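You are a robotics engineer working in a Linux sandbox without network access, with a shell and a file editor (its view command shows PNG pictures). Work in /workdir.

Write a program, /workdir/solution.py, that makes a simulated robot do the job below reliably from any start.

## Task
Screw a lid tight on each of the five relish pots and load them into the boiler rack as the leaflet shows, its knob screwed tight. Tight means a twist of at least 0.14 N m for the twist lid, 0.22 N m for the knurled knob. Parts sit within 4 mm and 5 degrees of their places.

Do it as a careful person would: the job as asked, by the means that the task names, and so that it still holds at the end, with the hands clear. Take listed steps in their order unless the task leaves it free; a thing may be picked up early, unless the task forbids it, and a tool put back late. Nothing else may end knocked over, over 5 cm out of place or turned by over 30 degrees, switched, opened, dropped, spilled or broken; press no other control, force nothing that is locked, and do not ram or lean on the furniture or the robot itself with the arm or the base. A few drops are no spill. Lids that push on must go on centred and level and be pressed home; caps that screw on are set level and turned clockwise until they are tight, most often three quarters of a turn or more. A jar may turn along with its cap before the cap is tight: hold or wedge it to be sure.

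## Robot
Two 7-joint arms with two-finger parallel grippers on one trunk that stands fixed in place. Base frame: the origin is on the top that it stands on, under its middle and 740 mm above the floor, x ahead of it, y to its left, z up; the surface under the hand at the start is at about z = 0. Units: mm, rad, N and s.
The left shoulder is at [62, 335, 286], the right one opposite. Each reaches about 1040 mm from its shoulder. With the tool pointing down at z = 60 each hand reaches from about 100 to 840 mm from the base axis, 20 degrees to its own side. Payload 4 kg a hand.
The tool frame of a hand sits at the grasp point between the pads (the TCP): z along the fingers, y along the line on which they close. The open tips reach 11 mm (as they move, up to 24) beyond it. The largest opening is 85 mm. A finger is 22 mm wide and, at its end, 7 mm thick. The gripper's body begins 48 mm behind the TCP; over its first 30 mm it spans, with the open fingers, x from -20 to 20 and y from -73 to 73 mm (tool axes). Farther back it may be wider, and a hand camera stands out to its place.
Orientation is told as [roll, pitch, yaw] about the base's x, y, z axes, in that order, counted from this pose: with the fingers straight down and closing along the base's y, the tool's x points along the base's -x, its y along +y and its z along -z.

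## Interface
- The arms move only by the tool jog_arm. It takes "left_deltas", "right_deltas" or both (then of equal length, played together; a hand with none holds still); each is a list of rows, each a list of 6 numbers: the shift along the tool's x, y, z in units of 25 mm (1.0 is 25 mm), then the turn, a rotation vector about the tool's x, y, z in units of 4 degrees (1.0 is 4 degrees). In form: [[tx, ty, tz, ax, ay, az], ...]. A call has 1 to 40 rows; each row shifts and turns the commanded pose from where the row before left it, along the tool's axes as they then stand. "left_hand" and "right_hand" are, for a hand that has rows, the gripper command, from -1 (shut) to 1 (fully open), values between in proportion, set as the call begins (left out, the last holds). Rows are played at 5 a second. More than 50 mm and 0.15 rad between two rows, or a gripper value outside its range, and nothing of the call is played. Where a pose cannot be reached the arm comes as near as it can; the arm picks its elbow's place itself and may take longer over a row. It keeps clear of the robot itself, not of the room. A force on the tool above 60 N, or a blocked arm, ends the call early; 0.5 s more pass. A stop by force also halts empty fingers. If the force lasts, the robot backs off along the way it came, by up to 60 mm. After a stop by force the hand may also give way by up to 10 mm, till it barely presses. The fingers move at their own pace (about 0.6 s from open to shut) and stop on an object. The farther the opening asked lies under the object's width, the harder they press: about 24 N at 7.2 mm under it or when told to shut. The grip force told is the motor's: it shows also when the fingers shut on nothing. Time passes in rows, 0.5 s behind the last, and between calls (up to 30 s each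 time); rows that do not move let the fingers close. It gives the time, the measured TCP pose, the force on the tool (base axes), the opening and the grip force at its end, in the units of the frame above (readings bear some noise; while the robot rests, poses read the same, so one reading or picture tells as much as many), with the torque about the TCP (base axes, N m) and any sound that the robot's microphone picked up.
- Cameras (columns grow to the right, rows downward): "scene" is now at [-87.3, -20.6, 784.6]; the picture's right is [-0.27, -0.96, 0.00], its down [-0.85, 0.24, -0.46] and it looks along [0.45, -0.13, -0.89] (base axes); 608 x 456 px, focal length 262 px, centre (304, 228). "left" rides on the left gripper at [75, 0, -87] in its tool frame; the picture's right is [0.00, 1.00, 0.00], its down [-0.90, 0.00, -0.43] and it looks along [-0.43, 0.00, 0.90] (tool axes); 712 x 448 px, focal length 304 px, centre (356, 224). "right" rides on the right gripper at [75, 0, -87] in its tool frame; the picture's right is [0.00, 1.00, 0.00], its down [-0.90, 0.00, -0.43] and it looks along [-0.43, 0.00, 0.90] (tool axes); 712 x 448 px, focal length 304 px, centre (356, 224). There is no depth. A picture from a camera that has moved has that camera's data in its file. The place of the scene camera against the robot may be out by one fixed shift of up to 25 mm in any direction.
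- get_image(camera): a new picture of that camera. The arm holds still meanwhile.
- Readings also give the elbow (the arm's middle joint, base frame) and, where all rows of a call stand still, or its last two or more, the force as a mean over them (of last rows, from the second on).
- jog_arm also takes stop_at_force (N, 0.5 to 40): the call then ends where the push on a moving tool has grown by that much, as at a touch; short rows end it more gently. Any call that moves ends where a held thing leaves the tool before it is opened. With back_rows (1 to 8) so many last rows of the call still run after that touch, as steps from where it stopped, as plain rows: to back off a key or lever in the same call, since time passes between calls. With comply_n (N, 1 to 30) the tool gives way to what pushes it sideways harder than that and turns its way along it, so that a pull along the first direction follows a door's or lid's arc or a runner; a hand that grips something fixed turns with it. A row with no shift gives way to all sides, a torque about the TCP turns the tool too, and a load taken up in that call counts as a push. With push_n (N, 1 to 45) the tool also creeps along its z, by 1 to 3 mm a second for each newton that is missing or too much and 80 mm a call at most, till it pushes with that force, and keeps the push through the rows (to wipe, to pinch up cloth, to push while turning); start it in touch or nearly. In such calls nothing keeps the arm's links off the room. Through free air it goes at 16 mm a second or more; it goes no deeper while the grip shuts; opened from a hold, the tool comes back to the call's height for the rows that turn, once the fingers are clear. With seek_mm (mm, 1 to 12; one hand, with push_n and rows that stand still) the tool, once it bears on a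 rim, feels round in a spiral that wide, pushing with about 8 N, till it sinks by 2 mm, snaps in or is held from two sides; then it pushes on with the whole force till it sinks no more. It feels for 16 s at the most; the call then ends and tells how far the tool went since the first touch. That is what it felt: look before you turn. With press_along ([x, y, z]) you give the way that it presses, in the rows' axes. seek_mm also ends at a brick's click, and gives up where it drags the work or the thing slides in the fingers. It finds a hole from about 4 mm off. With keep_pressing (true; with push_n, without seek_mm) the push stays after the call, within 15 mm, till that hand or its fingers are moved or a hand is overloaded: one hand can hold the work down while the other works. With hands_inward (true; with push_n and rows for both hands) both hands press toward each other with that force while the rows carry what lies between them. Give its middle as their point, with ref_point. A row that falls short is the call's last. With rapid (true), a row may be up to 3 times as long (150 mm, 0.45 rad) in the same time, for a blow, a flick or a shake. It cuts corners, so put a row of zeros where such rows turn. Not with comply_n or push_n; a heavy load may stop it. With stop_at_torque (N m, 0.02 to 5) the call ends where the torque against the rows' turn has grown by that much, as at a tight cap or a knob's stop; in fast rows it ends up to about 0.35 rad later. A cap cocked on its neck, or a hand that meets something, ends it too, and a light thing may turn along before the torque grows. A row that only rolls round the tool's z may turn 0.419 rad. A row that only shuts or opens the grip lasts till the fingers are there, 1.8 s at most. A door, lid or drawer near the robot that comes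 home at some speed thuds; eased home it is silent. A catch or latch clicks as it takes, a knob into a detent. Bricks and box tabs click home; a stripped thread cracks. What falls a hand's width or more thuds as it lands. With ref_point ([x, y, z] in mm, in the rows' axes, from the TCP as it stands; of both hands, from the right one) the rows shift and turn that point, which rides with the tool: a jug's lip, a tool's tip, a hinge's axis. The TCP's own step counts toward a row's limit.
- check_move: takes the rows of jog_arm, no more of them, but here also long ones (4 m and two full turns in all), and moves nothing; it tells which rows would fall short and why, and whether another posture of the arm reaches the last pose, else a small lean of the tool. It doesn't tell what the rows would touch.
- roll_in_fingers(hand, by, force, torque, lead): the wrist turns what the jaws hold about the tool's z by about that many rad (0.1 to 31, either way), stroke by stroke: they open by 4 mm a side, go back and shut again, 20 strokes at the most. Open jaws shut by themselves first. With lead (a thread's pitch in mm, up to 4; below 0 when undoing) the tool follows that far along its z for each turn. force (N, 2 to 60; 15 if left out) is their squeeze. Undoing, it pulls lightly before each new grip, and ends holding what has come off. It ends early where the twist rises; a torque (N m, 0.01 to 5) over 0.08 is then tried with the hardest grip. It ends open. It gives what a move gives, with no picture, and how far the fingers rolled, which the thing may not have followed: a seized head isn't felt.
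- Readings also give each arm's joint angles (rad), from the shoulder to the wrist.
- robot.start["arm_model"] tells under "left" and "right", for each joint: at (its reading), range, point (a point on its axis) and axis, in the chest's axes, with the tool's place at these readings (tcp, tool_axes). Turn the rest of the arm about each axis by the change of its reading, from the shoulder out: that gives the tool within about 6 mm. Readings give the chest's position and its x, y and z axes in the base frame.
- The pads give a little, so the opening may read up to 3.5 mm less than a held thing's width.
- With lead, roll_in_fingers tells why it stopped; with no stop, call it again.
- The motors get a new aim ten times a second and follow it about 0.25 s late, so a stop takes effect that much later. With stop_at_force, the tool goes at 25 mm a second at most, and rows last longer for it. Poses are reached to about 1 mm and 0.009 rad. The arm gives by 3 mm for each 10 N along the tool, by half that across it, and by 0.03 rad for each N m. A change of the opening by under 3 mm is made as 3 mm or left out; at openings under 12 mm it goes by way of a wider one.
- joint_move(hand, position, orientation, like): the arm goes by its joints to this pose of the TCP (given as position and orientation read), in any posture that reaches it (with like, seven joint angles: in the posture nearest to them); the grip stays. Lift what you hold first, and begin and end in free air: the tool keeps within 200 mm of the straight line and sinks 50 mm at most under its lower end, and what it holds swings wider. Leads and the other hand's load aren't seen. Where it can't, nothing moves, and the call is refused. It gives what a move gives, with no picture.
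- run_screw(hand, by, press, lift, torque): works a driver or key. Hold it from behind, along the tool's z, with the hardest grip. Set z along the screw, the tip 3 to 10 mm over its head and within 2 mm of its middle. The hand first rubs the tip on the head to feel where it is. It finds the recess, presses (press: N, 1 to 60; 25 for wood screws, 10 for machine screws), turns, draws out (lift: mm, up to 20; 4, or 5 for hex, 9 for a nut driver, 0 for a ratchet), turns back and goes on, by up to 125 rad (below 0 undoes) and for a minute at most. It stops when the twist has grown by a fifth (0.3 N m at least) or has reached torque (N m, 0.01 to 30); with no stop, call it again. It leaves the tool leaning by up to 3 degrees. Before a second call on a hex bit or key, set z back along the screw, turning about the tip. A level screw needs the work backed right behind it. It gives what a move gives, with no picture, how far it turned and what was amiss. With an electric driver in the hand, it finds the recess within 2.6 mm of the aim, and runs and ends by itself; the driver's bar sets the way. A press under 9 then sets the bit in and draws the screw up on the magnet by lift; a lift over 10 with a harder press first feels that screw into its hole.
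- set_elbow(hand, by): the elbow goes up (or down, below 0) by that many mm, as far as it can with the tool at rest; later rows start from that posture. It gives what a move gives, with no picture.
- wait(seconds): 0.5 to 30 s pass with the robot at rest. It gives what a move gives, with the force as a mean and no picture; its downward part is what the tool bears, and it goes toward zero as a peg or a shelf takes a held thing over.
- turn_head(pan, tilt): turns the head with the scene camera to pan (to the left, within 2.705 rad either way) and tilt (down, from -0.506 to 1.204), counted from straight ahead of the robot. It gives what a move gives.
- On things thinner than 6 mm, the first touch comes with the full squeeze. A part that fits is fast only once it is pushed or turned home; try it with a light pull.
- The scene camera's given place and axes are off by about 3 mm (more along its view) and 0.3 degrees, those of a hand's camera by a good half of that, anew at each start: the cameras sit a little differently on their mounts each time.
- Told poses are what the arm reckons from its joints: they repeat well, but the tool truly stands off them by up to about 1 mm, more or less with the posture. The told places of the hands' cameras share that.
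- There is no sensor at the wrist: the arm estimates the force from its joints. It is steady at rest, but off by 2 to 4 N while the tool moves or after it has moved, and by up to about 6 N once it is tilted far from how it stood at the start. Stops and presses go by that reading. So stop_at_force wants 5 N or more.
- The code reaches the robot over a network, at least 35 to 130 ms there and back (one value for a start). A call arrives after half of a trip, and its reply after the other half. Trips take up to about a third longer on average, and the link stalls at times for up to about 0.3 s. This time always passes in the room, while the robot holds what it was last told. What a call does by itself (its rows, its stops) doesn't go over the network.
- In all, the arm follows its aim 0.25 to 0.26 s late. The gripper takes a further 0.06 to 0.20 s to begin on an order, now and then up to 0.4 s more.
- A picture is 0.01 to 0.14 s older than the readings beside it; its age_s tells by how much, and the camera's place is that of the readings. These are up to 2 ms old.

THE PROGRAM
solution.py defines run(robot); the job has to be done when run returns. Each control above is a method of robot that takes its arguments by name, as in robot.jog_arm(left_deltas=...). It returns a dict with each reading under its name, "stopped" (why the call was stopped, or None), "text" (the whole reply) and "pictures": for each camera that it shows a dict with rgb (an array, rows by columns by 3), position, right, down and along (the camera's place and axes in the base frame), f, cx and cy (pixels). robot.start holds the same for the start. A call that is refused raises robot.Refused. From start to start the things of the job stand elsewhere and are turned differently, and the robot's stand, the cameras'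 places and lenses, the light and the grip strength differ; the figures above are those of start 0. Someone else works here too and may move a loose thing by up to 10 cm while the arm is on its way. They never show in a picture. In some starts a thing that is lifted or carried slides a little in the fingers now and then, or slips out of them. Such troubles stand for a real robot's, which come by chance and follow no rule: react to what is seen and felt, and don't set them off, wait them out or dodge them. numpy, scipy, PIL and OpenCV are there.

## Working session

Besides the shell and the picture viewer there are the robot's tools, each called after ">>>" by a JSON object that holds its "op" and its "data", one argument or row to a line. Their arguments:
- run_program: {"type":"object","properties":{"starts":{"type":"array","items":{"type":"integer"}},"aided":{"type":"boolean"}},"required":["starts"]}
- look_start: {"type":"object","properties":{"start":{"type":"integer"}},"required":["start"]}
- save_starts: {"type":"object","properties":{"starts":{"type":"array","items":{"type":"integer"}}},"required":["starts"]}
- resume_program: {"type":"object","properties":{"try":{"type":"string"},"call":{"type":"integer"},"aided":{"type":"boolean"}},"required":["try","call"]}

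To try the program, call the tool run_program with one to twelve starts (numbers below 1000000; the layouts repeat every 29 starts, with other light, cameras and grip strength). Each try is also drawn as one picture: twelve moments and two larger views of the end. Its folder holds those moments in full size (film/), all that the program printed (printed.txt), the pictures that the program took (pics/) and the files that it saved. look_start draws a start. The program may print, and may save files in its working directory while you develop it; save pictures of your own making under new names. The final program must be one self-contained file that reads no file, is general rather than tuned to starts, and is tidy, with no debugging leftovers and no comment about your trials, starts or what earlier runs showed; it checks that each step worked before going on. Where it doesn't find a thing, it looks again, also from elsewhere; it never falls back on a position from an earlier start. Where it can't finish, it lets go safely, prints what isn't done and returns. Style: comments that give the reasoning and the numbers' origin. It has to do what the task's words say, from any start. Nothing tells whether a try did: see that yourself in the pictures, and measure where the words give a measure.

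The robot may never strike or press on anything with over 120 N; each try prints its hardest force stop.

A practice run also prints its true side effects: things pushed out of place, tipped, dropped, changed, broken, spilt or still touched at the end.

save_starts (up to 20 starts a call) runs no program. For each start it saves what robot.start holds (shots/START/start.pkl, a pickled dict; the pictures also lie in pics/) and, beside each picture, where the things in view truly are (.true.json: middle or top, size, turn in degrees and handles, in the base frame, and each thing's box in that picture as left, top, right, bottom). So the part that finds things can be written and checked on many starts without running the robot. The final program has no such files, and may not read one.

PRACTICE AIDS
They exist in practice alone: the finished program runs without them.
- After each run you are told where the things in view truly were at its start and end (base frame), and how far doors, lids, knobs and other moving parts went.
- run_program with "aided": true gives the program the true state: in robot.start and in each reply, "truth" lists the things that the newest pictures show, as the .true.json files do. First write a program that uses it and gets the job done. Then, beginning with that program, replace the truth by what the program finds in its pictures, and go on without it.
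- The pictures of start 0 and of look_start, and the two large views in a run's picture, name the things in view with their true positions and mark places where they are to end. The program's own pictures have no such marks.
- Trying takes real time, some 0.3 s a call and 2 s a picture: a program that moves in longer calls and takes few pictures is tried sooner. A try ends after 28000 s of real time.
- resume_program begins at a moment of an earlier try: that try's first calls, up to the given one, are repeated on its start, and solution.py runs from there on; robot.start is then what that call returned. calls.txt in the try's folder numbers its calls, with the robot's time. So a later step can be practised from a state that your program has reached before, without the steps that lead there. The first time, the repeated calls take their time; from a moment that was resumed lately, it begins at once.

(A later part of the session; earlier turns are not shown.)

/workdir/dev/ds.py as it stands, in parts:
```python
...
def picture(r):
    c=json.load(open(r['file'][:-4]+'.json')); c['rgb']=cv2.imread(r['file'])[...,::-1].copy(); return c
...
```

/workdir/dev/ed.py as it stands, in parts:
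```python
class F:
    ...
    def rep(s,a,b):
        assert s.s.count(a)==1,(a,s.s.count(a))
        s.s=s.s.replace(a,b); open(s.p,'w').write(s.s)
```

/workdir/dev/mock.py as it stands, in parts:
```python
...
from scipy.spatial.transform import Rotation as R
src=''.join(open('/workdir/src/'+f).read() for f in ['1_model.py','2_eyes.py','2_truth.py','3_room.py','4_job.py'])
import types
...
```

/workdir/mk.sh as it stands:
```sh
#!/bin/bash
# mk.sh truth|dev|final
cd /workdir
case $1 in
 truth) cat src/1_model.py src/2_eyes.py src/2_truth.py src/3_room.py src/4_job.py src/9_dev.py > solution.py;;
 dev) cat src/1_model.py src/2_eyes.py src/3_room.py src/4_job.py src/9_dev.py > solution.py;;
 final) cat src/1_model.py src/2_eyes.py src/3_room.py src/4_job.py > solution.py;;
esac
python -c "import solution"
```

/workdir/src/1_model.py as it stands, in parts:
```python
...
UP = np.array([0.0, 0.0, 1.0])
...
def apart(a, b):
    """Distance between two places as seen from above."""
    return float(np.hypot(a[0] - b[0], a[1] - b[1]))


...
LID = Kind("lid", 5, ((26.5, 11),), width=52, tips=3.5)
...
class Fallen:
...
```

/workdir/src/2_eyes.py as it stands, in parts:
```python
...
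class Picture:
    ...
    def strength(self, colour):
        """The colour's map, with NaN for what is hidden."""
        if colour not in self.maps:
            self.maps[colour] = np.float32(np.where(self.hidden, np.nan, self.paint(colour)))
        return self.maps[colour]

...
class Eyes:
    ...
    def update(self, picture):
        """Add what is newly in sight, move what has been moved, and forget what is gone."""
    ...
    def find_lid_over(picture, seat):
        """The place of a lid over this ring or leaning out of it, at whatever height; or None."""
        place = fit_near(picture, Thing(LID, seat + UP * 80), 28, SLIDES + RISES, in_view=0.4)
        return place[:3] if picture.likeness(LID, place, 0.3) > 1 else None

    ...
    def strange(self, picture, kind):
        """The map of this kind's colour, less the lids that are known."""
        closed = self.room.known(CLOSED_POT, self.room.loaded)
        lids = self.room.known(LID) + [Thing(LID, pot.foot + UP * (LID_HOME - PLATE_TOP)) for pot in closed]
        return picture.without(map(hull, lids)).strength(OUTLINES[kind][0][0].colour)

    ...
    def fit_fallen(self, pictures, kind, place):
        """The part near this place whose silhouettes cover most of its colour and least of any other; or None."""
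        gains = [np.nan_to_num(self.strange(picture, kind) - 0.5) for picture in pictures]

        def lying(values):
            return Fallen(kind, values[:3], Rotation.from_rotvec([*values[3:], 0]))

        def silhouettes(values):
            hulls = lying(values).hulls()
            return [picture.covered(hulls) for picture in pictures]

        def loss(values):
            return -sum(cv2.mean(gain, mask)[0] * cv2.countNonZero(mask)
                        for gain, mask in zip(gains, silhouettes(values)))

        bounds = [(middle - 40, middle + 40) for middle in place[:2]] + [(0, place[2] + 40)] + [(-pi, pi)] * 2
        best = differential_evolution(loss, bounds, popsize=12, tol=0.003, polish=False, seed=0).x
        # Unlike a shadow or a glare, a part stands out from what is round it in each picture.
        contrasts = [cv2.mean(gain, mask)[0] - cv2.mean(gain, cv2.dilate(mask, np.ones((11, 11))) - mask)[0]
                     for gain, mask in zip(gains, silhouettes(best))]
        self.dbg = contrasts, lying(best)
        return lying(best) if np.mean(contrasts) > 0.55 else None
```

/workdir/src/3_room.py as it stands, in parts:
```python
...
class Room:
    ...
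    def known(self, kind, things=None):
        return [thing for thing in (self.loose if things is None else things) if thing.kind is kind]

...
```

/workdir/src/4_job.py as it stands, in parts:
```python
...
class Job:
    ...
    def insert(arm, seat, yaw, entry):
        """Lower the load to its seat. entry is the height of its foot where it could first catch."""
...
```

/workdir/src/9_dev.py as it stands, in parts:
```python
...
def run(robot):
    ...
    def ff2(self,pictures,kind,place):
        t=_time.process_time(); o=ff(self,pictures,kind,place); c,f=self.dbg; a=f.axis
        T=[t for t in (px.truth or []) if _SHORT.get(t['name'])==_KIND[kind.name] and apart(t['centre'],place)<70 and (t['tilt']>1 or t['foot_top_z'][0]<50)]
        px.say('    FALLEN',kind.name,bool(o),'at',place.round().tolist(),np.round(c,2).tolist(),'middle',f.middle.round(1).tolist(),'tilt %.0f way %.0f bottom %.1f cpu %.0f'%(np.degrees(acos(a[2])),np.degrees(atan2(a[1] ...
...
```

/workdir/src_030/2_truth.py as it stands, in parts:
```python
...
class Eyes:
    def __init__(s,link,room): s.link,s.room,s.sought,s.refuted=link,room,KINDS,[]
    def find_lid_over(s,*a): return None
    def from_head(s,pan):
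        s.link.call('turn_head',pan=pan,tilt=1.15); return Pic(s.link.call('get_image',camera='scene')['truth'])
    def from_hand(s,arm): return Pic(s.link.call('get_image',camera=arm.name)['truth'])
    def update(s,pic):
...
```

```bash
cd /workdir && sed -n 451,900p src/4_job.py
```

```text
            arm.opening = DIVIDER.width + SPARE
            arm.go(pose.level(arm.at[2]), pose.raised(STUD_TOP - DIVIDER.tips), within=0.8)
            if not self.take_hold(arm, self.divider, pose):
                raise Trouble("the fingers have missed the hub")
            arm.load = None
            arm.go(holding(DIVIDER, self.divider.foot + UP, pose.yaw + miss, pose.lean))
            self.divider.angle += miss
            arm.grip(DIVIDER.width + SPARE)
            arm.go(arm.pose.level(CLEAR))
        raise Trouble("the divider's rings do not stand as the leaflet shows")

    def empty_rings(self, arm, lean):
        """The empty rings that the hand can serve, each with a yaw."""
        yaws = {ring: self.across_spoke(arm, self.divider.ring(ring), lean) for ring in range(POT.count)
                if not self.pot_in(ring)}
        return {ring: yaw for ring, yaw in yaws.items() if yaw is not None}

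    def pot_in(self, ring):
        pots = self.placed(POT) + self.placed(CLOSED_POT)
        return next((pot for pot in pots if apart(pot.foot, self.divider.ring(ring)) < POT.radius), None)

    def fetch_pot(self):
        if CLOSED_POT not in self.eyes.sought:
            self.fetch(POT, self.empty_rings)
        elif not self.free_jammed_pot():
            self.fetch(CLOSED_POT, self.empty_rings)

    def free_jammed_pot(self):
        """A closed pot that has fallen onto its ring may jam there askew: take it off. False if none shows."""
        arm = self.working
        seat = next(self.divider.ring(ring) for ring in range(POT.count) if not self.pot_in(ring))
        arm.opening = CLOSED_POT.width + SPARE
        self.travel(arm, Pose(seat - CAMERA[0] * heading(arm.azimuth(seat)), arm.azimuth(seat)).level(CLEAR + 25))
        lid = self.eyes.find_lid_over(self.look_at_rack(arm), seat)
        if lid is None:
            return False
        if apart(lid, seat) < 5:
            self.room.loaded.append(Thing(CLOSED_POT, seat))   # it has gone down after all
            return True
        # It leans over the edge of its foot that has caught on the ring, 65 mm under the lid's middle.
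        way, tilt = atan2(*(lid - seat)[1::-1]), asin(min(apart(lid, seat) / 60, 0.6))
        lid[2] = RING_TOP - POT.radius * sin(tilt) + 65 * cos(tilt)
        pot = Thing(CLOSED_POT, lid - 65 * (heading(way) * sin(tilt) + UP * cos(tilt)))
        # Upright fingers that close across its lean stay over the other lids.
        tips = max(lid[2] - 8, LID_HOME + LID.height + 2)
        for yaw in arm.yaws(lid, way, pi):
            pose = Pose(lid, yaw).level(tips + tip_reach(CLOSED_POT.width))
            if self.room.gap(arm, [pose], arm.opening) > 0:
                self.travel(arm, pose.level(CLEAR))
                arm.go(pose.raised(30), within=0.8)
                if self.take_hold(arm, pot, pose):
                    arm.load.lean = tilt * np.sign(cos(yaw - way))
                    arm.go(pose.raised(40), step=8)
                    return True
        raise Trouble("the fingers have missed the pot that has jammed in its ring")

    def seat_pot(self):
        arm = self.working
        ring, yaw = self.rarest(self.empty_rings(arm, arm.load.lean), self.empty_rings(self.other(arm), 0.0))
        self.bring(arm, self.divider.ring(ring), yaw, CLEAR - 28 + arm.load.thing.kind.tips)
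        seat = self.divider.ring(ring)
        self.insert(arm, seat, yaw + wrap(self.spoke(seat) - yaw, pi), entry=RING_TOP)
        self.leave(arm, seat, SPARE / 2)
        self.eyes.sought = KINDS

    # ------------------------------------------------------------------ the lids

    def strokes(self, arm):
        """The open pots that the hand can serve, each with the first and last yaw of a stroke.

        The thread is half a turn long: the stroke takes nearly all of that if there is room.
        It ends with the fingers along or across the spoke, where they can open between the lids.
        """
        found = {}
        for pot, stroke in product(self.placed(POT), np.radians([170, 125, 80])):
            foot = pot.foot + UP * (LID_HOME - PLATE_TOP)
            for middle in arm.yaws(foot, self.spoke(foot) + stroke / 2, pi / 2, radians(135) - stroke / 2):
                yaws = np.linspace(middle + stroke / 2, middle - stroke / 2, 8)
                if pot not in found and self.reaches(arm, LID, foot, yaws):
                    found[pot] = yaws[0], yaws[-1]
        return found

    def set_lid(self):
        arm = self.fetch(LID, lambda arm, lean: not lean and self.strokes(arm))
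        pot, (first, last) = self.rarest(self.strokes(arm), self.strokes(self.other(arm)))
        # The pot has 1.5 mm of play in its ring, so the lid is aimed at the pot itself.
        if not self.eyes.measure(self.bring(arm, pot.foot, first, CLEAR + 20), pot, reach=4):
            raise Trouble("the open pot does not show in its ring")
        self.insert(arm, pot.foot + UP * (LID_STARTS - PLATE_TOP), first, entry=PLATE_TOP + POT.height)
        arm.press(6)
        arm.load, pot.kind = None, CLOSED_POT
        arm.spin(first - last, radians(8), push_n=6)
        arm.ease()
        arm.grip(LID.width + SPARE / 2)
        arm.go(arm.pose.level(CLEAR))

    def meetings(self, arm):
        """Where this hand can hold out a closed pot: the pot's foot, its first pose, and the other hand's.

        The other hand points straight away from its shoulder, which keeps its wrist untwisted.
        """
        helper = self.other(arm)
        for distance, inward in product((665, 710, 755), (62, 70, 54, 46, 38, 30)):
            yaw = -helper.side * radians(inward)
            foot = (helper.shoulder + distance * heading(yaw)) * [1, 1, 0] + UP * 160
            stroke = [holding(CLOSED_POT, foot, yaw + side * LID_STROKE / 2, 0.0) for side in (1, -1)]
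            if (all(abs(pose.yaw - arm.azimuth(foot)) < radians(130) for pose in stroke)
                    and self.room.gap(arm, stroke, WIDE_OPEN) > 10):
                yield foot, stroke[0], Pose(foot + UP * 22, yaw, radians(85)).back(6)

    def lift_out(self):
        """In its ring a pot spins at about 0.1 N m, and no second hand has room there: lift it by its lid."""
        pot = next(pot for pot in self.placed(CLOSED_POT) if not pot.done)
        for arm in (self.working, self.other(self.working)):
            yaw = self.across_spoke(arm, pot.foot)
            if yaw is not None and any(self.meetings(arm)):
                break
        else:
            raise Trouble("no hand can take the closed pot")
        arm.opening = CLOSED_POT.width + SPARE / 2
        self.travel(arm, holding(CLOSED_POT, pot.foot, yaw, 0.0).level(CLEAR + 5))
        if not self.eyes.measure(self.look_at_rack(arm), pot, reach=4):
            raise Trouble("the lid does not show on its pot")
        pose = holding(CLOSED_POT, pot.foot, yaw, 0.0)
        arm.go(pose.level(arm.at[2]), pose.raised(24), within=0.8)
        if not self.take_hold(arm, pot, pose):
            raise Trouble("the fingers have missed the lid")
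        self.room.loaded.remove(pot)
        arm.go(pose.raised(40), step=8)
        arm.go(pose.level(CLEAR + 30))

    def tighten_lid(self):
        """Hold the pot with the other hand, and twist the lid until that hand feels that it is tight."""
        arm, helper = self.working, self.other(self.working)
        foot, first, hold = next(self.meetings(arm))
        self.travel(arm, first)
        self.look(arm)
        arm.go(arm.pose_for(foot, first.yaw), within=0.8)
        self.room.rest(arm, arm.pose, CLOSED_POT.width, arm.load)
        helper.opening = WIDE_OPEN
        try:
            self.take_way(helper, hold.back(85))
            try:
                helper.go(hold, step=12, within=1.0)
                self.twist_lid(arm, helper)
            finally:
                helper.grip(WIDE_OPEN)
                helper.go(helper.pose.back(85))
            self.park(helper)
        except Trouble:
            self.park(helper)
            raise
        finally:
            self.room.rest(arm, self.parking[arm], WIDE_OPEN)

    @staticmethod
    def twist_lid(arm, helper):
        """Hold the pot and turn the lid in small steps until it is tight.

        0.14 N m are asked for, but the mean of the two arms' readings may be off by 0.3, so only
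        0.6 leave no doubt. A weak grip slips before that, at 0.35 N m or more. That shows in the
        opening, which grows by most of a mm as the pads climb over one of the lid's ridges.
        """
        start, slack = arm.pose, arm.twist - helper.twist
        helper.grip(0)
        if helper.width < POT.width / 2:
            # The lid has come up alone. It is set down from the fingertips' height.
            arm.load = Load(Thing(LID, arm.at), np.array([0, 0, tip_reach(LID.width) + 3]), 0.0, 0.0)
            raise Trouble("the lid's thread has not taken")
        if abs(helper.width - POT.width) > MISREAD:
            raise Trouble("the second hand has no hold on the pot")
        felt = 0.0
        for _ in range(4):
            narrowest = arm.width
            for _ in range(20):
                # At the thread's end the twist grows by up to 0.2 N m a degree, so 3 degrees are a safe step.
                if arm.spin(LID_STROKE / 20, radians(4)) or arm.width < narrowest - 1.5:
                    break
                felt, narrowest = max(felt, (arm.twist - helper.twist - slack) / 2), min(narrowest, arm.width)
                if felt > (0.3 if arm.width > narrowest + 0.5 else 0.6):
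                    arm.load.thing.done = True
                    return
            arm.grip(CLOSED_POT.width + SPARE / 2)
            arm.go(start)
            arm.grip(0)
        raise Trouble("the lid does not get tight")

    # ------------------------------------------------------------------ the disc and the knob

    def set_disc(self):
        def serves(arm, lean):
            return self.reaches(arm, DISC, self.on_post(POST_TOP), [arm.azimuth(self.rack.foot)], lean)

        arm = self.fetch(DISC, serves)
        yaw = arm.azimuth(self.rack.foot)
        # The disc leaves the camera a band of 15 degrees; from this far back the band crosses the stud.
        self.bring(arm, self.rack.foot, yaw, 260, back=95 + 200 * tan(arm.load.lean))
        self.insert(arm, self.on_post(POST_TOP), yaw, entry=STUD_TOP)
        self.leave(arm, self.on_post(POST_TOP), SPARE)

    def set_knob(self):
        def serves(arm, lean):
            yaws = arm.azimuth(self.rack.foot) + np.linspace(-KNOB_STROKE, KNOB_STROKE, 7) / 2
            return not lean and self.reaches(arm, KNOB, self.on_post(KNOB_HOME), yaws)

        arm = self.fetch(KNOB, serves)
        yaw = arm.azimuth(self.rack.foot) + KNOB_STROKE / 2
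        self.bring(arm, self.rack.foot, yaw, CLEAR + 10)
        self.insert(arm, self.on_post(KNOB_STARTS), yaw, entry=STUD_TOP)
        arm.press(5)
        arm.spin(KNOB_STROKE, radians(8), push_n=5)
        arm.ease()
        # If the thread has taken, the rack's 21 N hold the hand back from a pull of 7 mm.
        seated, knob = arm.pose, arm.carried()
        arm.feel(seated.raised(7))
        if arm.at[2] > seated.at[2] + 5:
            raise Trouble("the knob's thread has not taken")
        self.let_go(arm, 12)
        self.room.loaded.append(replace(knob, foot=knob.foot * [1, 1, 0] + UP * (KNOB_STARTS - KNOB_PITCH / 2)))

    def tighten_knob(self):
        """Stroke by stroke until the twist rises. Past that point it grows by 0.05 N m a degree.

        The torque's reading jumps while the arm moves, so a stop alone proves nothing. The knob is
        tight when a stroke gets nowhere and the reading drops by well over the 0.22 N m that are
        asked for as the resting hand lets go.
        """
        arm, knob = self.working, self.placed(KNOB)[0]
        for _ in range(18):
            flats = (arm.azimuth(knob.foot) + KNOB_STROKE / 2 + 0.1 - arm.pose.yaw) // (pi / 4)
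            start = holding(KNOB, knob.foot, arm.pose.yaw + flats * pi / 4, 0.0)
            if flats:
                arm.spin(arm.pose.yaw - start.yaw, radians(20))
            arm.lift_elbow(90)
            arm.go(start.level(arm.at[2]), start)
            arm.grip(0)
            if abs(arm.width - KNOB.width) > MISREAD:
                raise Trouble("the fingers have missed the knob")
            stroke = start.yaw - arm.azimuth(knob.foot) + KNOB_STROKE / 2
            if arm.spin(stroke, radians(10), stop_at_torque=0.3):
                arm.spin(radians(5), radians(1.5))
            held, turned = arm.twist, start.yaw - arm.pose.yaw
            arm.grip(KNOB.width + 12)
            if turned < radians(45) and held - arm.twist > 0.35:
                knob.done = True
                return arm.go(arm.pose.level(CLEAR + 15))
            knob.foot[2] = max(knob.foot[2] - KNOB_PITCH * turned / (2 * pi), KNOB_HOME)
        raise Trouble("the knob does not get tight")

    # ------------------------------------------------------------------ when a step fails

    def recover(self):
        """Raise the hand, set down what it holds, and see anew what is where."""
        arm = self.working
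        closed = arm.load and arm.load.thing.kind is CLOSED_POT
        if closed:
            self.eyes.sought = (RACK, DISC, DIVIDER, POT, CLOSED_POT, LID, KNOB)
        if arm.load and arm.load.thing.kind in SHAPES:
            self.lost = arm.load.thing.kind
        if arm.load and arm.width < arm.load.thing.kind.width - 8:
            arm.load = None
        if not arm.load and not arm.opening:
            arm.grip(min(arm.width + SPARE / 2, WIDE_OPEN))
        if arm.at[2] < CLEAR - 5:
            arm.go(arm.pose.level(CLEAR))
        if arm.load:
            # Only a closed pot that is still held well goes on as it is.
            if not closed or arm.load.lean or not self.eyes.measure_load(self.eyes.from_hand(arm), arm):
                self.put_aside(arm)
        elif self.surveyed and not self.lost and not self.placed(KNOB):
            arm.grip(WIDE_OPEN)
            self.eyes.update(self.look(arm))
        if self.divider and self.divider.done and not self.placed(DISC) and not arm.load:
            self.take_stock()
        self.troubled = False

    def take_stock(self):
        """See what is in the rack: a pot may have fallen back into its ring, or stayed behind without its lid."""
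        arm = min(self.arms, key=lambda arm: abs(apart(arm.shoulder, self.rack.foot) - 450))
        self.travel(arm, Pose(self.rack.foot, arm.azimuth(self.rack.foot)).level(CLEAR + 15))
        picture = self.look_at_rack(arm)
        for ring, kind in product(range(POT.count), (POT, CLOSED_POT)):
            known, seen = self.pot_in(ring), Thing(kind, self.divider.ring(ring))
            if (not known or known.kind is not kind) and self.eyes.measure(picture, seen, reach=4):
                self.room.loaded = [thing for thing in self.room.loaded if thing is not known] + [seen]
        if all(map(self.pot_in, range(POT.count))):
            self.eyes.sought = KINDS
        disc = Thing(DISC, self.on_post(POST_TOP))
        if self.eyes.confirm(picture, disc):
            self.room.loaded.append(disc)

    def retrieve(self):
        """Find the lid or knob that is lost, and turn it until it stands upright on the table."""
        kind = self.lost
        for _ in range(6):
            if len(self.room.known(kind) + self.placed(CLOSED_POT if kind is LID else kind)) >= kind.count:
                break
            fallen = self.find_fallen(kind)
            if not fallen:
                self.lost = None
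                raise Trouble(f"the {kind.name} is nowhere to be seen")
            if fallen.bottom < 5 and abs(fallen.axis[2]) > cos(radians(20)):
                thing = Thing(kind, fallen.middle * [1, 1, 0], blur=3.0)
                if self.feels_upright(thing) if kind is LID else fallen.axis[2] > 0:
                    self.room.loose.append(thing)
                    break
                fallen = Fallen(kind, thing.foot + UP * SHAPES[kind][-1][-1], Rotation.from_euler("x", pi))
            elif kind is LID and fallen.axis[2] < 0:
                # Its silhouette does not tell its sides apart, so it is laid flat by the shorter turn.
                fallen.turn *= Rotation.from_euler("x", pi)
            self.turn_up(fallen)
        else:
            raise Trouble(f"the {kind.name} does not come to stand upright")
        self.lost = None

    def find_fallen(self, kind):
        """Examine each patch of the part's colour, beginning with those near the hand that last held it."""
        last, examined = self.working.at, []
        self.working.grip(WIDE_OPEN)
        for picture in chain([self.look(self.working)], self.views()):
            for place in sorted(self.eyes.patches(picture, kind), key=lambda place: apart(place, last)):
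                if all(apart(place, other) > 25 for other in examined):
                    examined.append(place)
                    pictures = self.look_round(place)
                    if len(pictures) > 1 and (fallen := self.eyes.fit_fallen(pictures, kind, place)):
                        return fallen
        return None

    def look_round(self, place):
        """Three close pictures of this place, from sides as far apart as the arms can get."""
        def merit(stand):
            arm, pose = stand
            distances = [np.linalg.norm(pose.at + pose.axes @ CAMERA - picture.position) for picture in pictures]
            return min(distances, default=0) + 100 * (arm is self.working) - 2 * arm.cramp(pose)

        stands = [(arm, Pose(place, arm.azimuth(place) + radians(twist), radians(lean)).back(170))
                  for arm, twist, lean in product(self.arms, (0, -45, 45, -90, 90), (-15, 0, 25, 45))]
        stands, pictures = [(arm, pose) for arm, pose in stands if self.room.gap(arm, [pose], WIDE_OPEN) > 10], []
        while stands and len(pictures) < 3:
            (arm, pose), *stands = sorted(stands, key=merit, reverse=True)
            arm.opening = WIDE_OPEN
            if self.room.way(arm, pose):
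                self.travel(arm, pose)
                pictures.append(self.look(arm))
        return pictures

    def feels_upright(self, lid):
        """A lid's two sides look much alike, but shut fingers go 9 mm further down into its hollow."""
        def tips_at(z):
            return Pose(lid.foot + UP * (z + PAD_HALF_WIDTH * abs(sin(lean))), yaw, lean).back(tip_reach(0))

        plan = self.plan(lid, lambda arm, lean: True)
        if not plan:
            raise Trouble("no hand gets to the fallen lid")
        arm, yaw, lean = plan[1].arm, plan[1].pose.yaw, plan[1].pose.lean
        self.travel(arm, plan[1].pose.back(LOOK_BACK))
        arm.grip(0)
        arm.go(tips_at(25), within=0.8)
        if arm.feel(tips_at(4)):
            arm.feel(tips_at(4))
        upright = arm.at[2] > tips_at(7.5).at[2]
        arm.go(tips_at(25), plan[1].pose.back(LOOK_BACK))
        return upright

    def turns(self, fallen):
        """Grasps across the part's level diameter, best first, each with the lean at which to set it down.

        Low over the table the hand can lean from -40 to 65 degrees, and from -50 to 80 with the part
        under it. So one turn leaves an upturned lid some 65 degrees short, from where it falls upright.
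        """
        grasps, axis, width = [], fallen.axis, fallen.kind.width
        for arm, twist, lean, depth in product(self.arms, np.radians(range(-120, 121, 5)),
                                               np.radians(range(-40, 66, 15)), (10, 5, 0)):
            yaw = arm.azimuth(fallen.middle) + twist
            if abs(axis @ heading(yaw + pi / 2)) < 0.1:
                upright = wrap(lean + atan2(axis @ heading(yaw), axis[2]) - radians(15)) + radians(15)
                last = float(np.clip(upright, radians(-50), radians(80)))
                lowest = fallen.middle[2] - depth * cos(lean) - PAD_HALF_WIDTH * abs(sin(lean))
                pose = Pose(fallen.middle, yaw, lean).back(tip_reach(width) - depth).raised(max(0, 3 - lowest))
                cost = (8 * abs(upright - last) + 5 * abs(axis @ pose.axes[:, 1]) + lean ** 2 + last ** 2 / 2
                        + abs(twist) / 3 - depth / 5 + arm.cramp(pose) / 100 + self.tried[fallen.kind, arm, lean])
                grasps.append((Grasp(arm, pose, -cost), last))
        for grasp, last in sorted(grasps, key=lambda entry: -entry[0].merit):
            if self.room.gap(grasp.arm, [grasp.pose.back(by) for by in (0, 15, 30, 55, 90)], width + 12) > 1:
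                yield grasp.arm, grasp.pose, last

    def turn_up(self, fallen):
        """Pick the part up, and set it down at a free place as nearly upright as the hand can turn it."""
        kind, thing = fallen.kind, Thing(fallen.kind, fallen.middle)
        for arm, pose, lean in islice(self.turns(fallen), 40):
            if self.room.way(arm, pose.back(90)) and (rest := self.resting_place(thing, arm, lean, self.arms)):
                break
        else:
            raise Trouble(f"no hand can take the fallen {kind.name}")
        self.tried[kind, arm, pose.lean] += 1
        arm.opening = kind.width + 12
        self.travel(arm, pose.back(90))
        arm.go(pose.back(50), within=0.8)
        if not self.take_hold(arm, thing, pose):
            raise Trouble(f"the fingers have missed the fallen {kind.name}")
        # Its foot is taken to lie under its middle, as low as the part will reach when it is turned.
        axes = Pose(pose.at, pose.yaw, lean).axes
        turned = Fallen(kind, 0 * UP, Rotation.from_matrix(axes @ pose.axes.T) * fallen.turn)
        arm.load.offset, arm.load.lean = arm.load.offset + axes.T @ UP * turned.bottom, lean
        arm.go(pose.raised(40), step=8)
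        self.put_down(arm, *rest)

    def finish(self):
        """Leave both hands empty and clear of the work."""
        try:
            if self.working.load:
                self.put_aside(self.working)
            for arm in self.parking:
                self.park(arm)
        except Trouble as trouble:
            print(f"drawing back: {trouble}")


def run(robot):
    job, failures = Job(robot), Counter()
    # A step that has failed eight times will not get better; clearing up still comes first.
    while (steps := job.to_do()) and failures[steps[0][0]] < 8:
        name, step = steps[0]
        try:
            step()
        except Trouble as trouble:
            print(f"{name}: {trouble}")
            failures[name] += 1
            job.troubled = True
    job.finish()
    print("Not done: " + ", ".join(name for name, _ in steps) if steps else "The rack is loaded.")
```

```bash
cd /workdir && cat dev/mkres.py && cat dev/lf.sh && grep -n "=====\|>>>" runs/026_start121/log.txt | tail -40
```

```text
"""mkres.py run n [limit]: solution.py that resumes from the saved state at my call n; prints the robot's call number"""
import sys,json,os,subprocess
run,n=sys.argv[1],int(sys.argv[2]); f=f'/workdir/runs/{run}/states.jsonl'
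if os.path.exists(f): d=[d for d in map(json.loads,open(f)) if d['n']==n][-1]
else:
    sys.path.insert(0,'/workdir/dev'); from ev import *
    X=Replay(run); X.survey(); X.calib(); r=[r for r in X.R if r['n']>n][0]; R=X.room
    T=lambda t:(t[0],t[1],t[2],1.0,t[0] in('divider','closed pot'))
    park=lambda sd:([60+380*cos(radians(25)),sd*(330+380*sin(radians(25))),400],sd*radians(25))
    d=dict(table=[list(map(float,R.table.low)),list(map(float,R.table.high))],leaflet=[R.leaflet.front.tolist(),atan2(R.leaflet.back[1],R.leaflet.back[0])],loose=[T(t) for t in r['things'] if not t[3]],loaded=[T(t) for t in r['things'] if t[3]],
      shifts={k:v.tolist() for k,v in X.eyes.shifts.items()},sought=['rack','disc','divider','pot','closed pot','lid','knob'],troubled=True,working=r['cam'],parking=dict(left=park(1),right=park(-1)),opening=dict(left=0,right=68),load=None)
subprocess.run(['/workdir/mk.sh','dev'])
open('/workdir/solution.py','a').write(f'\n_STATE={d!r}\n_LIMIT={sys.argv[3] if len(sys.argv)>3 else 1e9}\n')
#!/bin/bash
# lf.sh run [from] [lines]
tail -n +${2:-1} /workdir/runs/$1/log.txt | head -${3:-80} | sed -E 's/ q \[[^]]*\]//; s/ Tz [-0-9.]*//; s/; the commanded pose.{0,30}//; s/\[.(left|right) hand out of reach[^]]*\]//' | cut -c1-230
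253:===== seating a pot call 219 real 814 cpu 32
267:===== setting the lids call 229 real 858 cpu 33
289:===== lifting a pot to tighten its lid call 247 real 932 cpu 34
300:===== tightening a lid call 256 real 957 cpu 35
324:===== seating a pot call 281 real 1037 cpu 35
338:===== setting the lids call 291 real 1073 cpu 36
379:===== lifting a pot to tighten its lid call 328 real 1221 cpu 40
390:===== tightening a lid call 337 real 1248 cpu 40
413:===== seating a pot call 361 real 1352 cpu 41
428:===== setting the lids call 372 real 1409 cpu 42
454:===== lifting a pot to tighten its lid call 395 real 1514 cpu 44
465:===== tightening a lid call 404 real 1544 cpu 44
501:===== seating a pot call 441 real 1668 cpu 45
516:===== setting the lids call 452 real 1722 cpu 46
528:>>> setting the lids: the left arm stopped in row 19 (left hand): the held thing left the tool; the commanded pose is now the measured one
529:===== clearing up call 464 real 1773 cpu 47
542:===== setting the lids call 470 real 1786 cpu 47
638:>>> setting the lids: no lid is in sight
639:===== clearing up call 624 real 2193 cpu 68
652:===== setting the lids call 631 real 2219 cpu 69
748:>>> setting the lids: no lid is in sight
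749:===== clearing up call 785 real 2680 cpu 91
762:===== setting the lids call 792 real 2704 cpu 92
858:>>> setting the lids: no lid is in sight
859:===== clearing up call 946 real 3100 cpu 114
872:===== setting the lids call 953 real 3121 cpu 115
968:>>> setting the lids: no lid is in sight
969:===== clearing up call 1107 real 3487 cpu 136
982:===== setting the lids call 1114 real 3503 cpu 137
1078:>>> setting the lids: no lid is in sight
1079:===== clearing up call 1268 real 3798 cpu 160
1092:===== setting the lids call 1275 real 3820 cpu 161
1188:>>> setting the lids: no lid is in sight
1189:===== clearing up call 1429 real 4203 cpu 184
1202:===== setting the lids call 1436 real 4222 cpu 185
1298:>>> setting the lids: no lid is in sight
1299:===== clearing up call 1590 real 4546 cpu 208
1312:===== setting the lids call 1597 real 4565 cpu 209
1314:>>> Not done: setting the lids, setting the disc, setting the knob, tightening the knob
1315:===== end call 1599 real 4570 cpu 209
```

```bash
cd /workdir && python - <<'E'
import json
for l in open('runs/026_start121/states.jsonl'):
    d=json.loads(l)
    if d['n']==464: print(d['load'],d['troubled'],d['working'],d['opening'])
E
sed -n 526,531p runs/026_start121/log.txt | cut -c1-300; sed -n 460,468p runs/026_start121/calls.txt | cut -c1-200; python dev/mkres.py 026_start121 464 260; tail -3 solution.py | cut -c1-300
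```

```text
[['lid', [85.5, -146.625, 0.0], 0.0, 1.0, False], [-0.08094804648933625, -0.0, 24.69647836007082], 0.0, 1.5175936951072384] True left {'left': 0, 'right': 60.0}
462 803.5 l  set_lid/fetch/pick/go dz-15 a0  [85.6, -146.6, 39.2] F [-2.1, -0.4, -3.5] Tz -0.04 w 52.0 39.2 q [1.3, 0.8, -0.3, 1.7, 0.3, 0.7, -0.2]   L(85,-148,14 y-74 t0)
464 808.0 l  set_lid/bring/travel/take_way dz-166 a-115  [255.3, -26.2, 194.4] F [-0.7, 0.4, -0.9] Tz 0.02 w 0.0 27.5 q [1.1, 0.4, 0.0, 1.8, -0.0, 1.0, -1.0] STOP stopped in row 19 (left hand): the held thing left the tool; the commanded pose is now the measured one  
>>> setting the lids: the left arm stopped in row 19 (left hand): the held thing left the tool; the commanded pose is now the measured one
===== clearing up call 464 real 1773 cpu 47
465 809.2 l  recover/grip dz0 a0 {'left_hand': -0.81} [255.3, -26.3, 194.5] F [-0.8, 0.4, -0.8] Tz 0.05 w 8.0 0.0 q [1.1, 0.4, 0.0, 1.8, -0.0, 1.0, -1.0]   
466 810.8 l  recover/grip dz0 a0 {'left_hand': 1.0} [255.3, -26.3, 194.4] F [-0.8, 0.5, -0.9] Tz 0.05 w 85.2 0.0 q [1.1, 0.4, 0.0, 1.8, -0.0, 1.0, -1.0]   
460 800.5 s jog_arm
461 801.9 s jog_arm
462 803.5 s jog_arm
463 803.8 s check_move
464 808.0 s jog_arm
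465 809.2 s jog_arm
466 810.8 s jog_arm
467 810.9 s get_image
468 811.3 s check_move

_STATE={'n': 464, 'table': [[-100.0, -630.0], [780.0, 590.0]], 'leaflet': [[459.5, -54.375, 0.0], 0.06517857142857143], 'loose': [['rack', [259.9242985552659, -21.49329740114883, 0.0], 0.9688596600254527, 2.7121419694588265, False], ['disc', [401.5, 359.625, 0.0], 0.0, 4.781824240025976, False], ['k
_LIMIT=260
```

>>> {"op": "resume_program", "data": {
  "try": "026_start121",
  "call": 464,
  "aided": true
}}

```text
start 121: the program ran to its end; ended at 1397 s after 331 calls; force stops 0; side effects: none; picture: runs/033_start121/film.png
truly, at the start (base frame, mm): boiler rack middle [262.0, -22.0, 52.0], turned -89.0 degrees; relish pot middle [14.0, 104.0, 34.0], turned -132.0 degrees; relish pot middle [159.0, 209.0, 34.0], turned -73.0 degrees; relish pot middle [245.0, 246.0, 34.0], turned -16.0 degrees; relish pot middle [104.0, 84.0, 34.0], turned -67.0 degrees; relish pot middle [271.0, 121.0, 34.0], turned 89.0 degrees; clamp disc middle [401.0, 356.0, 9.0], turned 27.0 degrees; twist lid middle [85.0, -148.0, 6.0], turned -74.0 degrees; twist lid middle [82.0, -57.0, 6.0], turned -175.0 degrees; twist lid middle [402.0, -64.0, 6.0], turned -82.0 degrees; twist lid middle [271.0, -183.0, 6.0], turned 127.0 degrees; twist lid middle [366.0, -209.0, 6.0], turned 168.0 degrees; knurled knob middle [308.0, -285.0, 17.0], turned 75.0 degrees; leaflet middle [559.0, -47.0, 133.0], turned -87.0 degrees
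truly, at the end (base frame, mm): boiler rack middle [262.0, -22.0, 52.0], turned -89.0 degrees; ring divider middle [260.0, -28.0, 30.0], turned -16.0 degrees; relish pot middle [306.0, 13.0, 38.0], turned 169.0 degrees; relish pot middle [245.0, -75.0, 38.0], turned -51.0 degrees; relish pot middle [307.0, -53.0, 38.0], turned -134.0 degrees; relish pot middle [205.0, -23.0, 38.0], turned -82.0 degrees; relish pot middle [242.0, 31.0, 38.0], turned 158.0 degrees; clamp disc middle [401.0, 356.0, 9.0], turned 27.0 degrees; twist lid middle [234.0, -23.0, 78.0], turned 139.0 degrees; twist lid middle [245.0, -75.0, 69.0], turned 153.0 degrees; twist lid middle [242.0, 31.0, 69.0], turned 169.0 degrees; twist lid middle [205.0, -23.0, 69.0], turned 103.0 degrees; twist lid middle [307.0, -53.0, 69.0], turned 91.0 degrees; knurled knob middle [308.0, -285.0, 17.0], turned 75.0 degrees
retrieving a part: the lid is nowhere to be seen
setting the lids: no lid is in sight
```

```bash
cd /workdir && grep -n "=====\|>>>\|FALLEN\|END" runs/033_start121/log.txt | cut -c1-260; ls runs/033_start121/pics | head -20
```

```text
1:===== clearing up call 0 real 0 cpu 1
12:===== retrieving a part call 4 real 6 cpu 2
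21:    FALLEN lid False at [243.0, -23.0, 75.0] [0.28, 0.24, 0.35] middle [233.1, -21.1, 77.5] tilt 131 way -176 bottom 54.9 cpu 2 [([234.0, -23.0, 78.0], 128)]
117:>>> retrieving a part: the lid is nowhere to be seen
118:===== clearing up call 169 real 417 cpu 24
131:===== setting the lids call 176 real 437 cpu 25
227:>>> setting the lids: no lid is in sight
228:===== clearing up call 330 real 862 cpu 47
229:===== end call 330 real 862 cpu 47
230:END R(262,-22,0 y-89 t0) V(260,-28,4 y-16 t0) P(306,13,4 y169 t0) P(245,-75,4 y-51 t0) P(307,-53,4 y-134 t0) P(205,-23,4 y-82 t0) P(242,31,4 y158 t0) D(401,356,0 y27 t0) L(234,-23,46 y139 t128) L(245,-75,63 y153 t0) L(242,31,63 y169 t0) L(205,-23,63 y103 t
517_left.json
517_left.png
519_left.json
519_left.png
522_left.json
522_left.png
525_left.json
525_left.png
528_left.json
528_left.png
530_scene.json
530_scene.png
532_scene.json
532_scene.png
534_scene.json
534_scene.png
537_left.json
537_left.png
542_right.json
542_right.png
```

View /workdir/runs/033_start121/film.png

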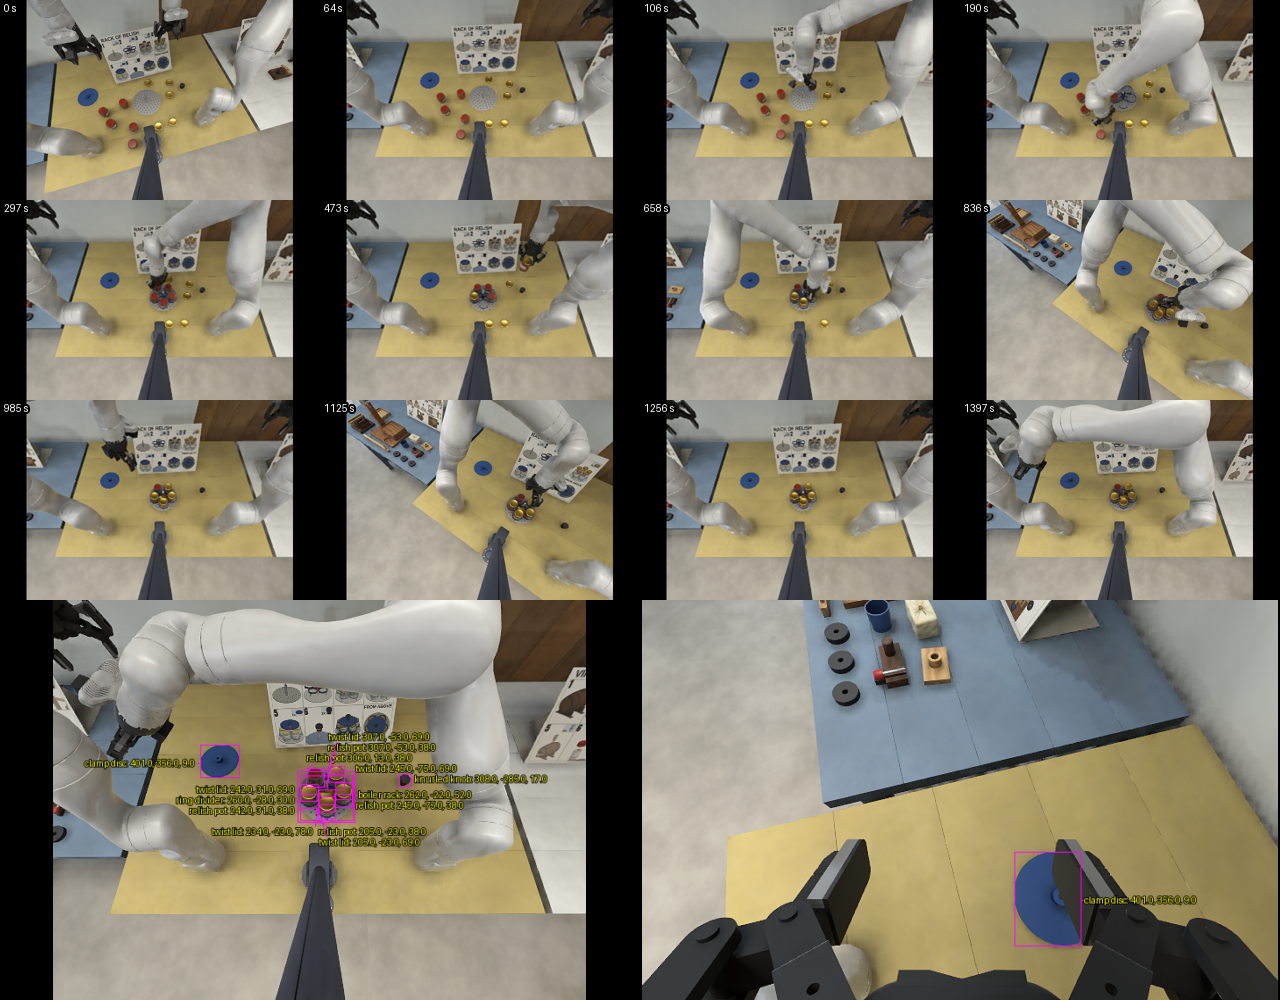

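```bash
cd /workdir && python - <<'E'
import cv2,numpy as np
ims=[cv2.imread(f'runs/033_start121/pics/{n}_left.png') for n in (519,522,525,528)]
ims=[cv2.resize(i[60:380,170:550],None,fx=1.6,fy=1.6) for i in ims]
cv2.imwrite('v/a.png',np.vstack([np.hstack(ims[:2]),np.hstack(ims[2:])]))
E
dev/lf.sh 033_start121 12 12
```

```text
===== retrieving a part call 4 real 6 cpu 2
5 814.6 l  retrieve/find_fallen/grip dz0 a0 {'left_hand': 1.0} [260.0, -21.8, 199.6] F [-0.3, -0.9, -2.7] w 85.2 0.0   
6 PIC left retrieve/find_fallen/look
8 817.4 l  _fallen/look_round/travel/take_way dz-42 a2  [263.5, -60.9, 238.9] F [-1.8, -0.3, -0.2] w 85.2 0.1   
9 PIC left retrieve/find_fallen/look_round/look
11 822.4 l  _fallen/look_round/travel/take_way dz1 a-87  [282.3, -2.6, 238.6] F [-0.8, -0.1, 0.2] w 85.2 0.1   
12 PIC left retrieve/find_fallen/look_round/look
14 830.0 l  _fallen/look_round/travel/take_way dz1 a174  [203.9, -43.5, 239.8] F [0.5, -0.7, -2.2] w 85.2 0.1   
15 PIC left retrieve/find_fallen/look_round/look
    FALLEN lid False at [243.0, -23.0, 75.0] [0.28, 0.24, 0.35] middle [233.1, -21.1, 77.5] tilt 131 way -176 bottom 54.9 cpu 2 [([234.0, -23.0, 78.0], 128)]
16 833.6 r turn_ trieve/find_fallen/views/from_head dz0 a0 {'pan': -0.6, 'tilt': 1.15} [403.4, -490.7, 399.4] F [-0.3, 1.0, 0.5] w 60.4 0.1   
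17 PIC scene retrieve/find_fallen/views/from_head
```

View /workdir/v/a.png

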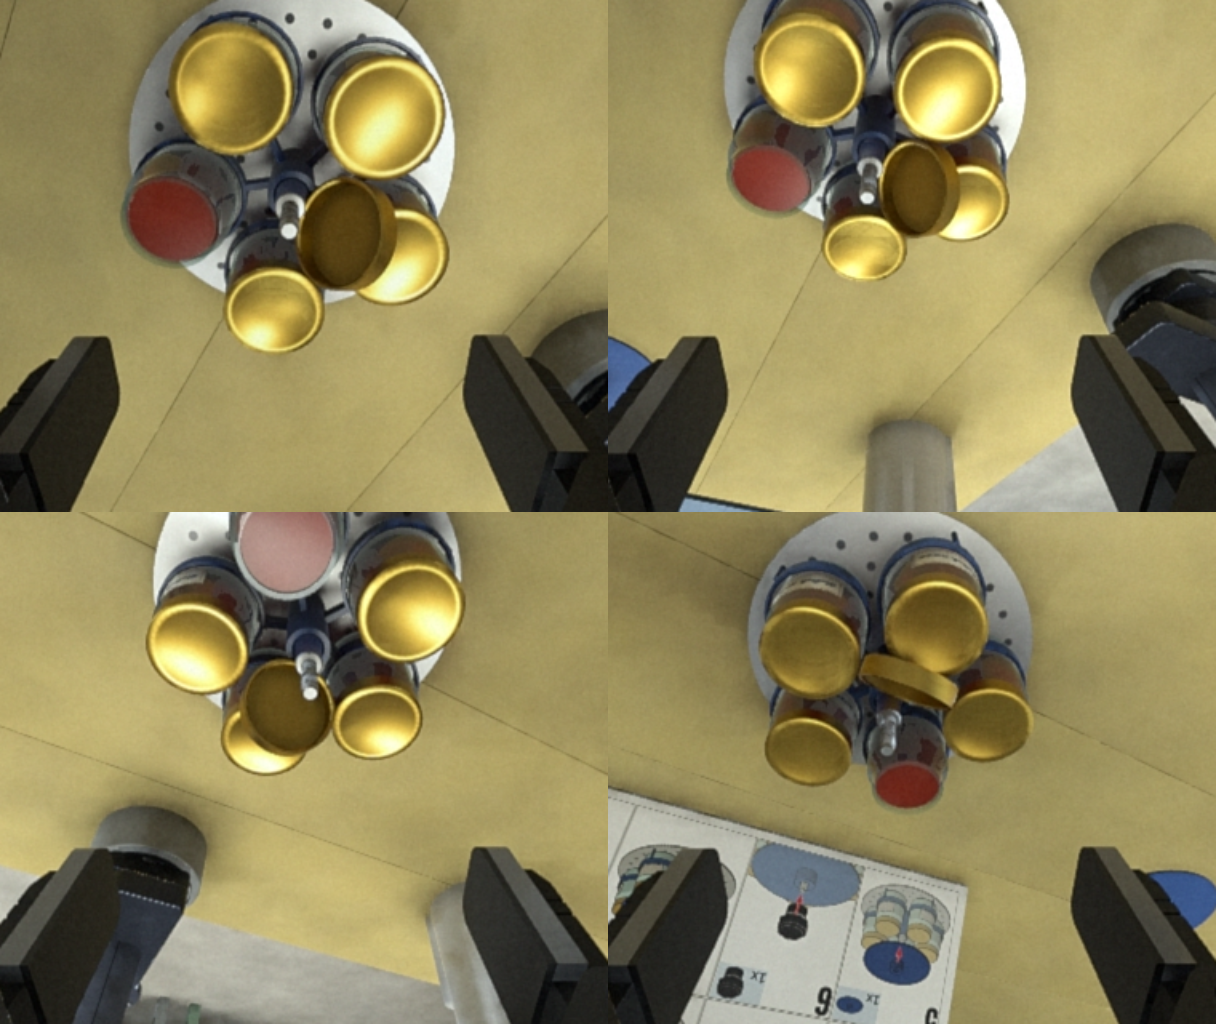

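```bash
cd /workdir && cat dev/ed.py && cat dev/fp.py | head -60 && sed -n 1,60p dev/ev.py
```

```text
class F:
    def __init__(s,p): s.p='/workdir/src/'+p; s.s=open(s.p).read()
    def rep(s,a,b):
        assert s.s.count(a)==1,(a,s.s.count(a))
        s.s=s.s.replace(a,b); open(s.p,'w').write(s.s)
"""false and true patches on logged pictures"""
import sys; sys.path.insert(0,'/workdir/dev')
from ev import *
for run in sys.argv[1:]:
    X=Replay(run); X.survey(); X.calib(); st={}
    for r in X.R:
        if r['load'] or not any(t[3] for t in r['things']) : continue
        th=[(Thing(BYNAME[t[0]],np.array(t[1]),t[2]),t[3]) for t in r['things']]
        X.room.loose=[t for t,l in th if not l]; X.room.loaded=[t for t,l in th if l]
        if len([t for t in X.room.loaded if t.kind in(POT,CLOSED_POT)])<5: continue
        p=X.pic(r); T=true_things(r['truth'])
        for kind in (LID,KNOB):
            P=list(X.eyes.patches(p,kind)); s=st.setdefault(kind.name,[0,0,[]]); s[0]+=1
            for q in P:
                if kind is KNOB and any(t.kind is KNOB and apart(t.foot,q)<30 for t in T): s[1]+=1
                else: s[2].append((r['n'],*q.round().astype(int).tolist()))
    print(run,{k:(v[0],v[1],len(v[2]),v[2][:7]) for k,v in st.items()})
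"""common for evaluation: replays logged pictures through Eyes"""
import sys,types,re,time,warnings; sys.path.insert(0,'/workdir/dev')
from ds import *; import vis
S=types.ModuleType('S'); sys.modules['S']=S
exec(''.join(open('/workdir/src/'+f).read() for f in ['1_model.py','2_eyes.py','3_room.py']),S.__dict__)
from S import *
from scipy.spatial.transform import Rotation
NAMES={'boiler rack':RACK,'ring divider':DIVIDER,'relish pot':POT,'twist lid':LID,'clamp disc':DISC,'knurled knob':KNOB}
BYNAME={k.name:k for k in (*KINDS,CLOSED_POT)}
def true_things(truth):
    out=[]
    for t in truth:
        if t['name'] in NAMES:
            k=NAMES[t['name']]; foot=np.array([*t['centre'][:2],t['foot_top_z'][0]],float); a=radians(t['yaw'])
            if k is DIVIDER: a-=pi/2; foot-=6.3*heading(a)
            out.append(Thing(k,foot,a)); out[-1].tilt=t['tilt']
    return out
def axes_of(r): return Rotation.from_euler('xyz',r['read']['orientation']).as_matrix()@np.diag([-1.,1,-1])
class Replay:
    def __init__(s,run):
        s.R=index(run); s.readings={}
        for h,sd in(('left',1),('right',-1)):
            az=-sd*radians(10); s.readings.update({h+'_position':[60+380*cos(az),330*sd+380*sin(az),400],h+'_orientation':[0,0,wrap(az+pi)],h+'_grip_width':85,h+'_joint angles':[0]*7})
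        s.arms=[Arm(s,'left'),Arm(s,'right')]; s.room=Room(s.arms); s.eyes=Eyes(s,s.room)
    def call(s,name,**k):
        if name=='get_image': c=picture(s.r); s.rgb=c['rgb']; return dict(pictures={k['camera']:c})
    def pic(s,r):
        s.r=r
        if r['cam']=='scene': p=s.eyes.from_head(0)
        else:
            for k,v in r['read'].items(): s.readings[r['cam']+'_'+k]=v
            s.arm=arm=s.arms[r['cam']=='right']; arm.aim_at,arm.aim_axes=arm.at,arm.axes
            for a in s.arms: a.load=None
            if r['load']: l=r['load']; arm.load=Load(Thing(BYNAME[l['kind']],np.zeros(3)),np.array(l['offset']),l['lean'],l['angle'])
            p=s.eyes.from_hand(arm)
        p.rgb=s.rgb; return p
    def survey(s):
        P=[s.pic(r) for r in s.R[:7]]; s.eyes.map_room(P[:3],P[3:]); return P
    def calib(s):
        for arm in s.arms:
            rs=[r for r in s.R if r['cam']==arm.name and 'true_up' in r['who']][-2:]
            for r in s.R:
                if r['cam']==arm.name and r['who'].endswith(('begin','begin/look')): s.pic(r)
            if len(rs)==2:
                t=[t for t in true_things(rs[0]['truth']) if t.kind is RACK][0]; s.eyes.calibrate(arm,[s.pic(r) for r in rs],t)
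    def all_truth(s,n=12):
        th={}
        for r in s.R[:n]:
            for t in true_things(r['truth']): th[t.kind.name,tuple(t.foot.round())]=t
        return list(th.values())
    def true_leaflet(s):
        leaf=[t for r in s.R[:7] for t in r['truth'] if t['name']=='leaflet' and np.hypot(*t['centre'][:2])<750 and t['centre'][0]>300][0]
        a=radians(leaf['yaw'])+pi/2; return Leaflet(np.array([*leaf['centre'][:2],0])-96*heading(a),a)
```

```bash
cd /workdir && python - <<'E'
import sys; sys.path.insert(0,'dev')
from ed import F
f=F('2_eyes.py')
f.rep('''        gains = [np.nan_to_num(self.strange(picture, kind) - 0.5) for picture in pictures]

        def lying(values):''','''        maps = [self.strange(picture, kind) for picture in pictures]
        gains = [np.nan_to_num(strength - 0.5) for strength in maps]

        def lying(values):''')
f.rep('''        # Unlike a shadow or a glare, a part stands out from what is round it in each picture.
        contrasts = [cv2.mean(gain, mask)[0] - cv2.mean(gain, cv2.dilate(mask, np.ones((11, 11))) - mask)[0]
                     for gain, mask in zip(gains, silhouettes(best))]
        self.dbg = contrasts, lying(best)
        return lying(best) if np.mean(contrasts) > 0.55 else None''','''        # Unlike a shadow or a glare, a part stands out from what is round it.
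        pairs = list(zip(maps, silhouettes(best)))
        inside = np.concatenate([strength[mask > 0] for strength, mask in pairs])
        around = np.concatenate([strength[cv2.dilate(mask, np.ones((11, 11))) > mask] for strength, mask in pairs])
        shows = np.isfinite(inside).sum() > 0.25 * len(inside) and np.nanmean(inside) - np.nanmean(around) > 0.5
        return lying(best) if shows else None''')
f=F('9_dev.py')
f.rep('''        t=_time.process_time(); o=ff(self,pictures,kind,place); c,f=self.dbg; a=f.axis
''','''        import sys; L={}
        def prof(fr,ev,arg):
            if ev=='return' and fr.f_code.co_name=='fit_fallen': L.update(fr.f_locals)
        t=_time.process_time(); sys.setprofile(prof); o=ff(self,pictures,kind,place); sys.setprofile(None)
        f=L['lying'](L['best']); a=f.axis; c=[np.isfinite(L['inside']).mean(),np.nanmean(L['inside']),np.nanmean(L['around'])]
''')
f=F('2_truth.py')
f.rep('''    def find_lid_over(s,*a): return None
''','''    def find_lid_over(s,*a): return None
    def patches(s,pic,kind): return [t.foot for t in pic.things if t.kind is kind and t.foot[2]<2 and not any(apart(t.foot,o.foot)<10 for o in s.room.known(kind))]
    def fit_fallen(s,pics,kind,place): return Fallen(kind,place+UP*(5 if kind is LID else 25),Rotation.identity())
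''')
E
python dev/mkres.py 026_start121 464 200
```

```text
(no output)
```

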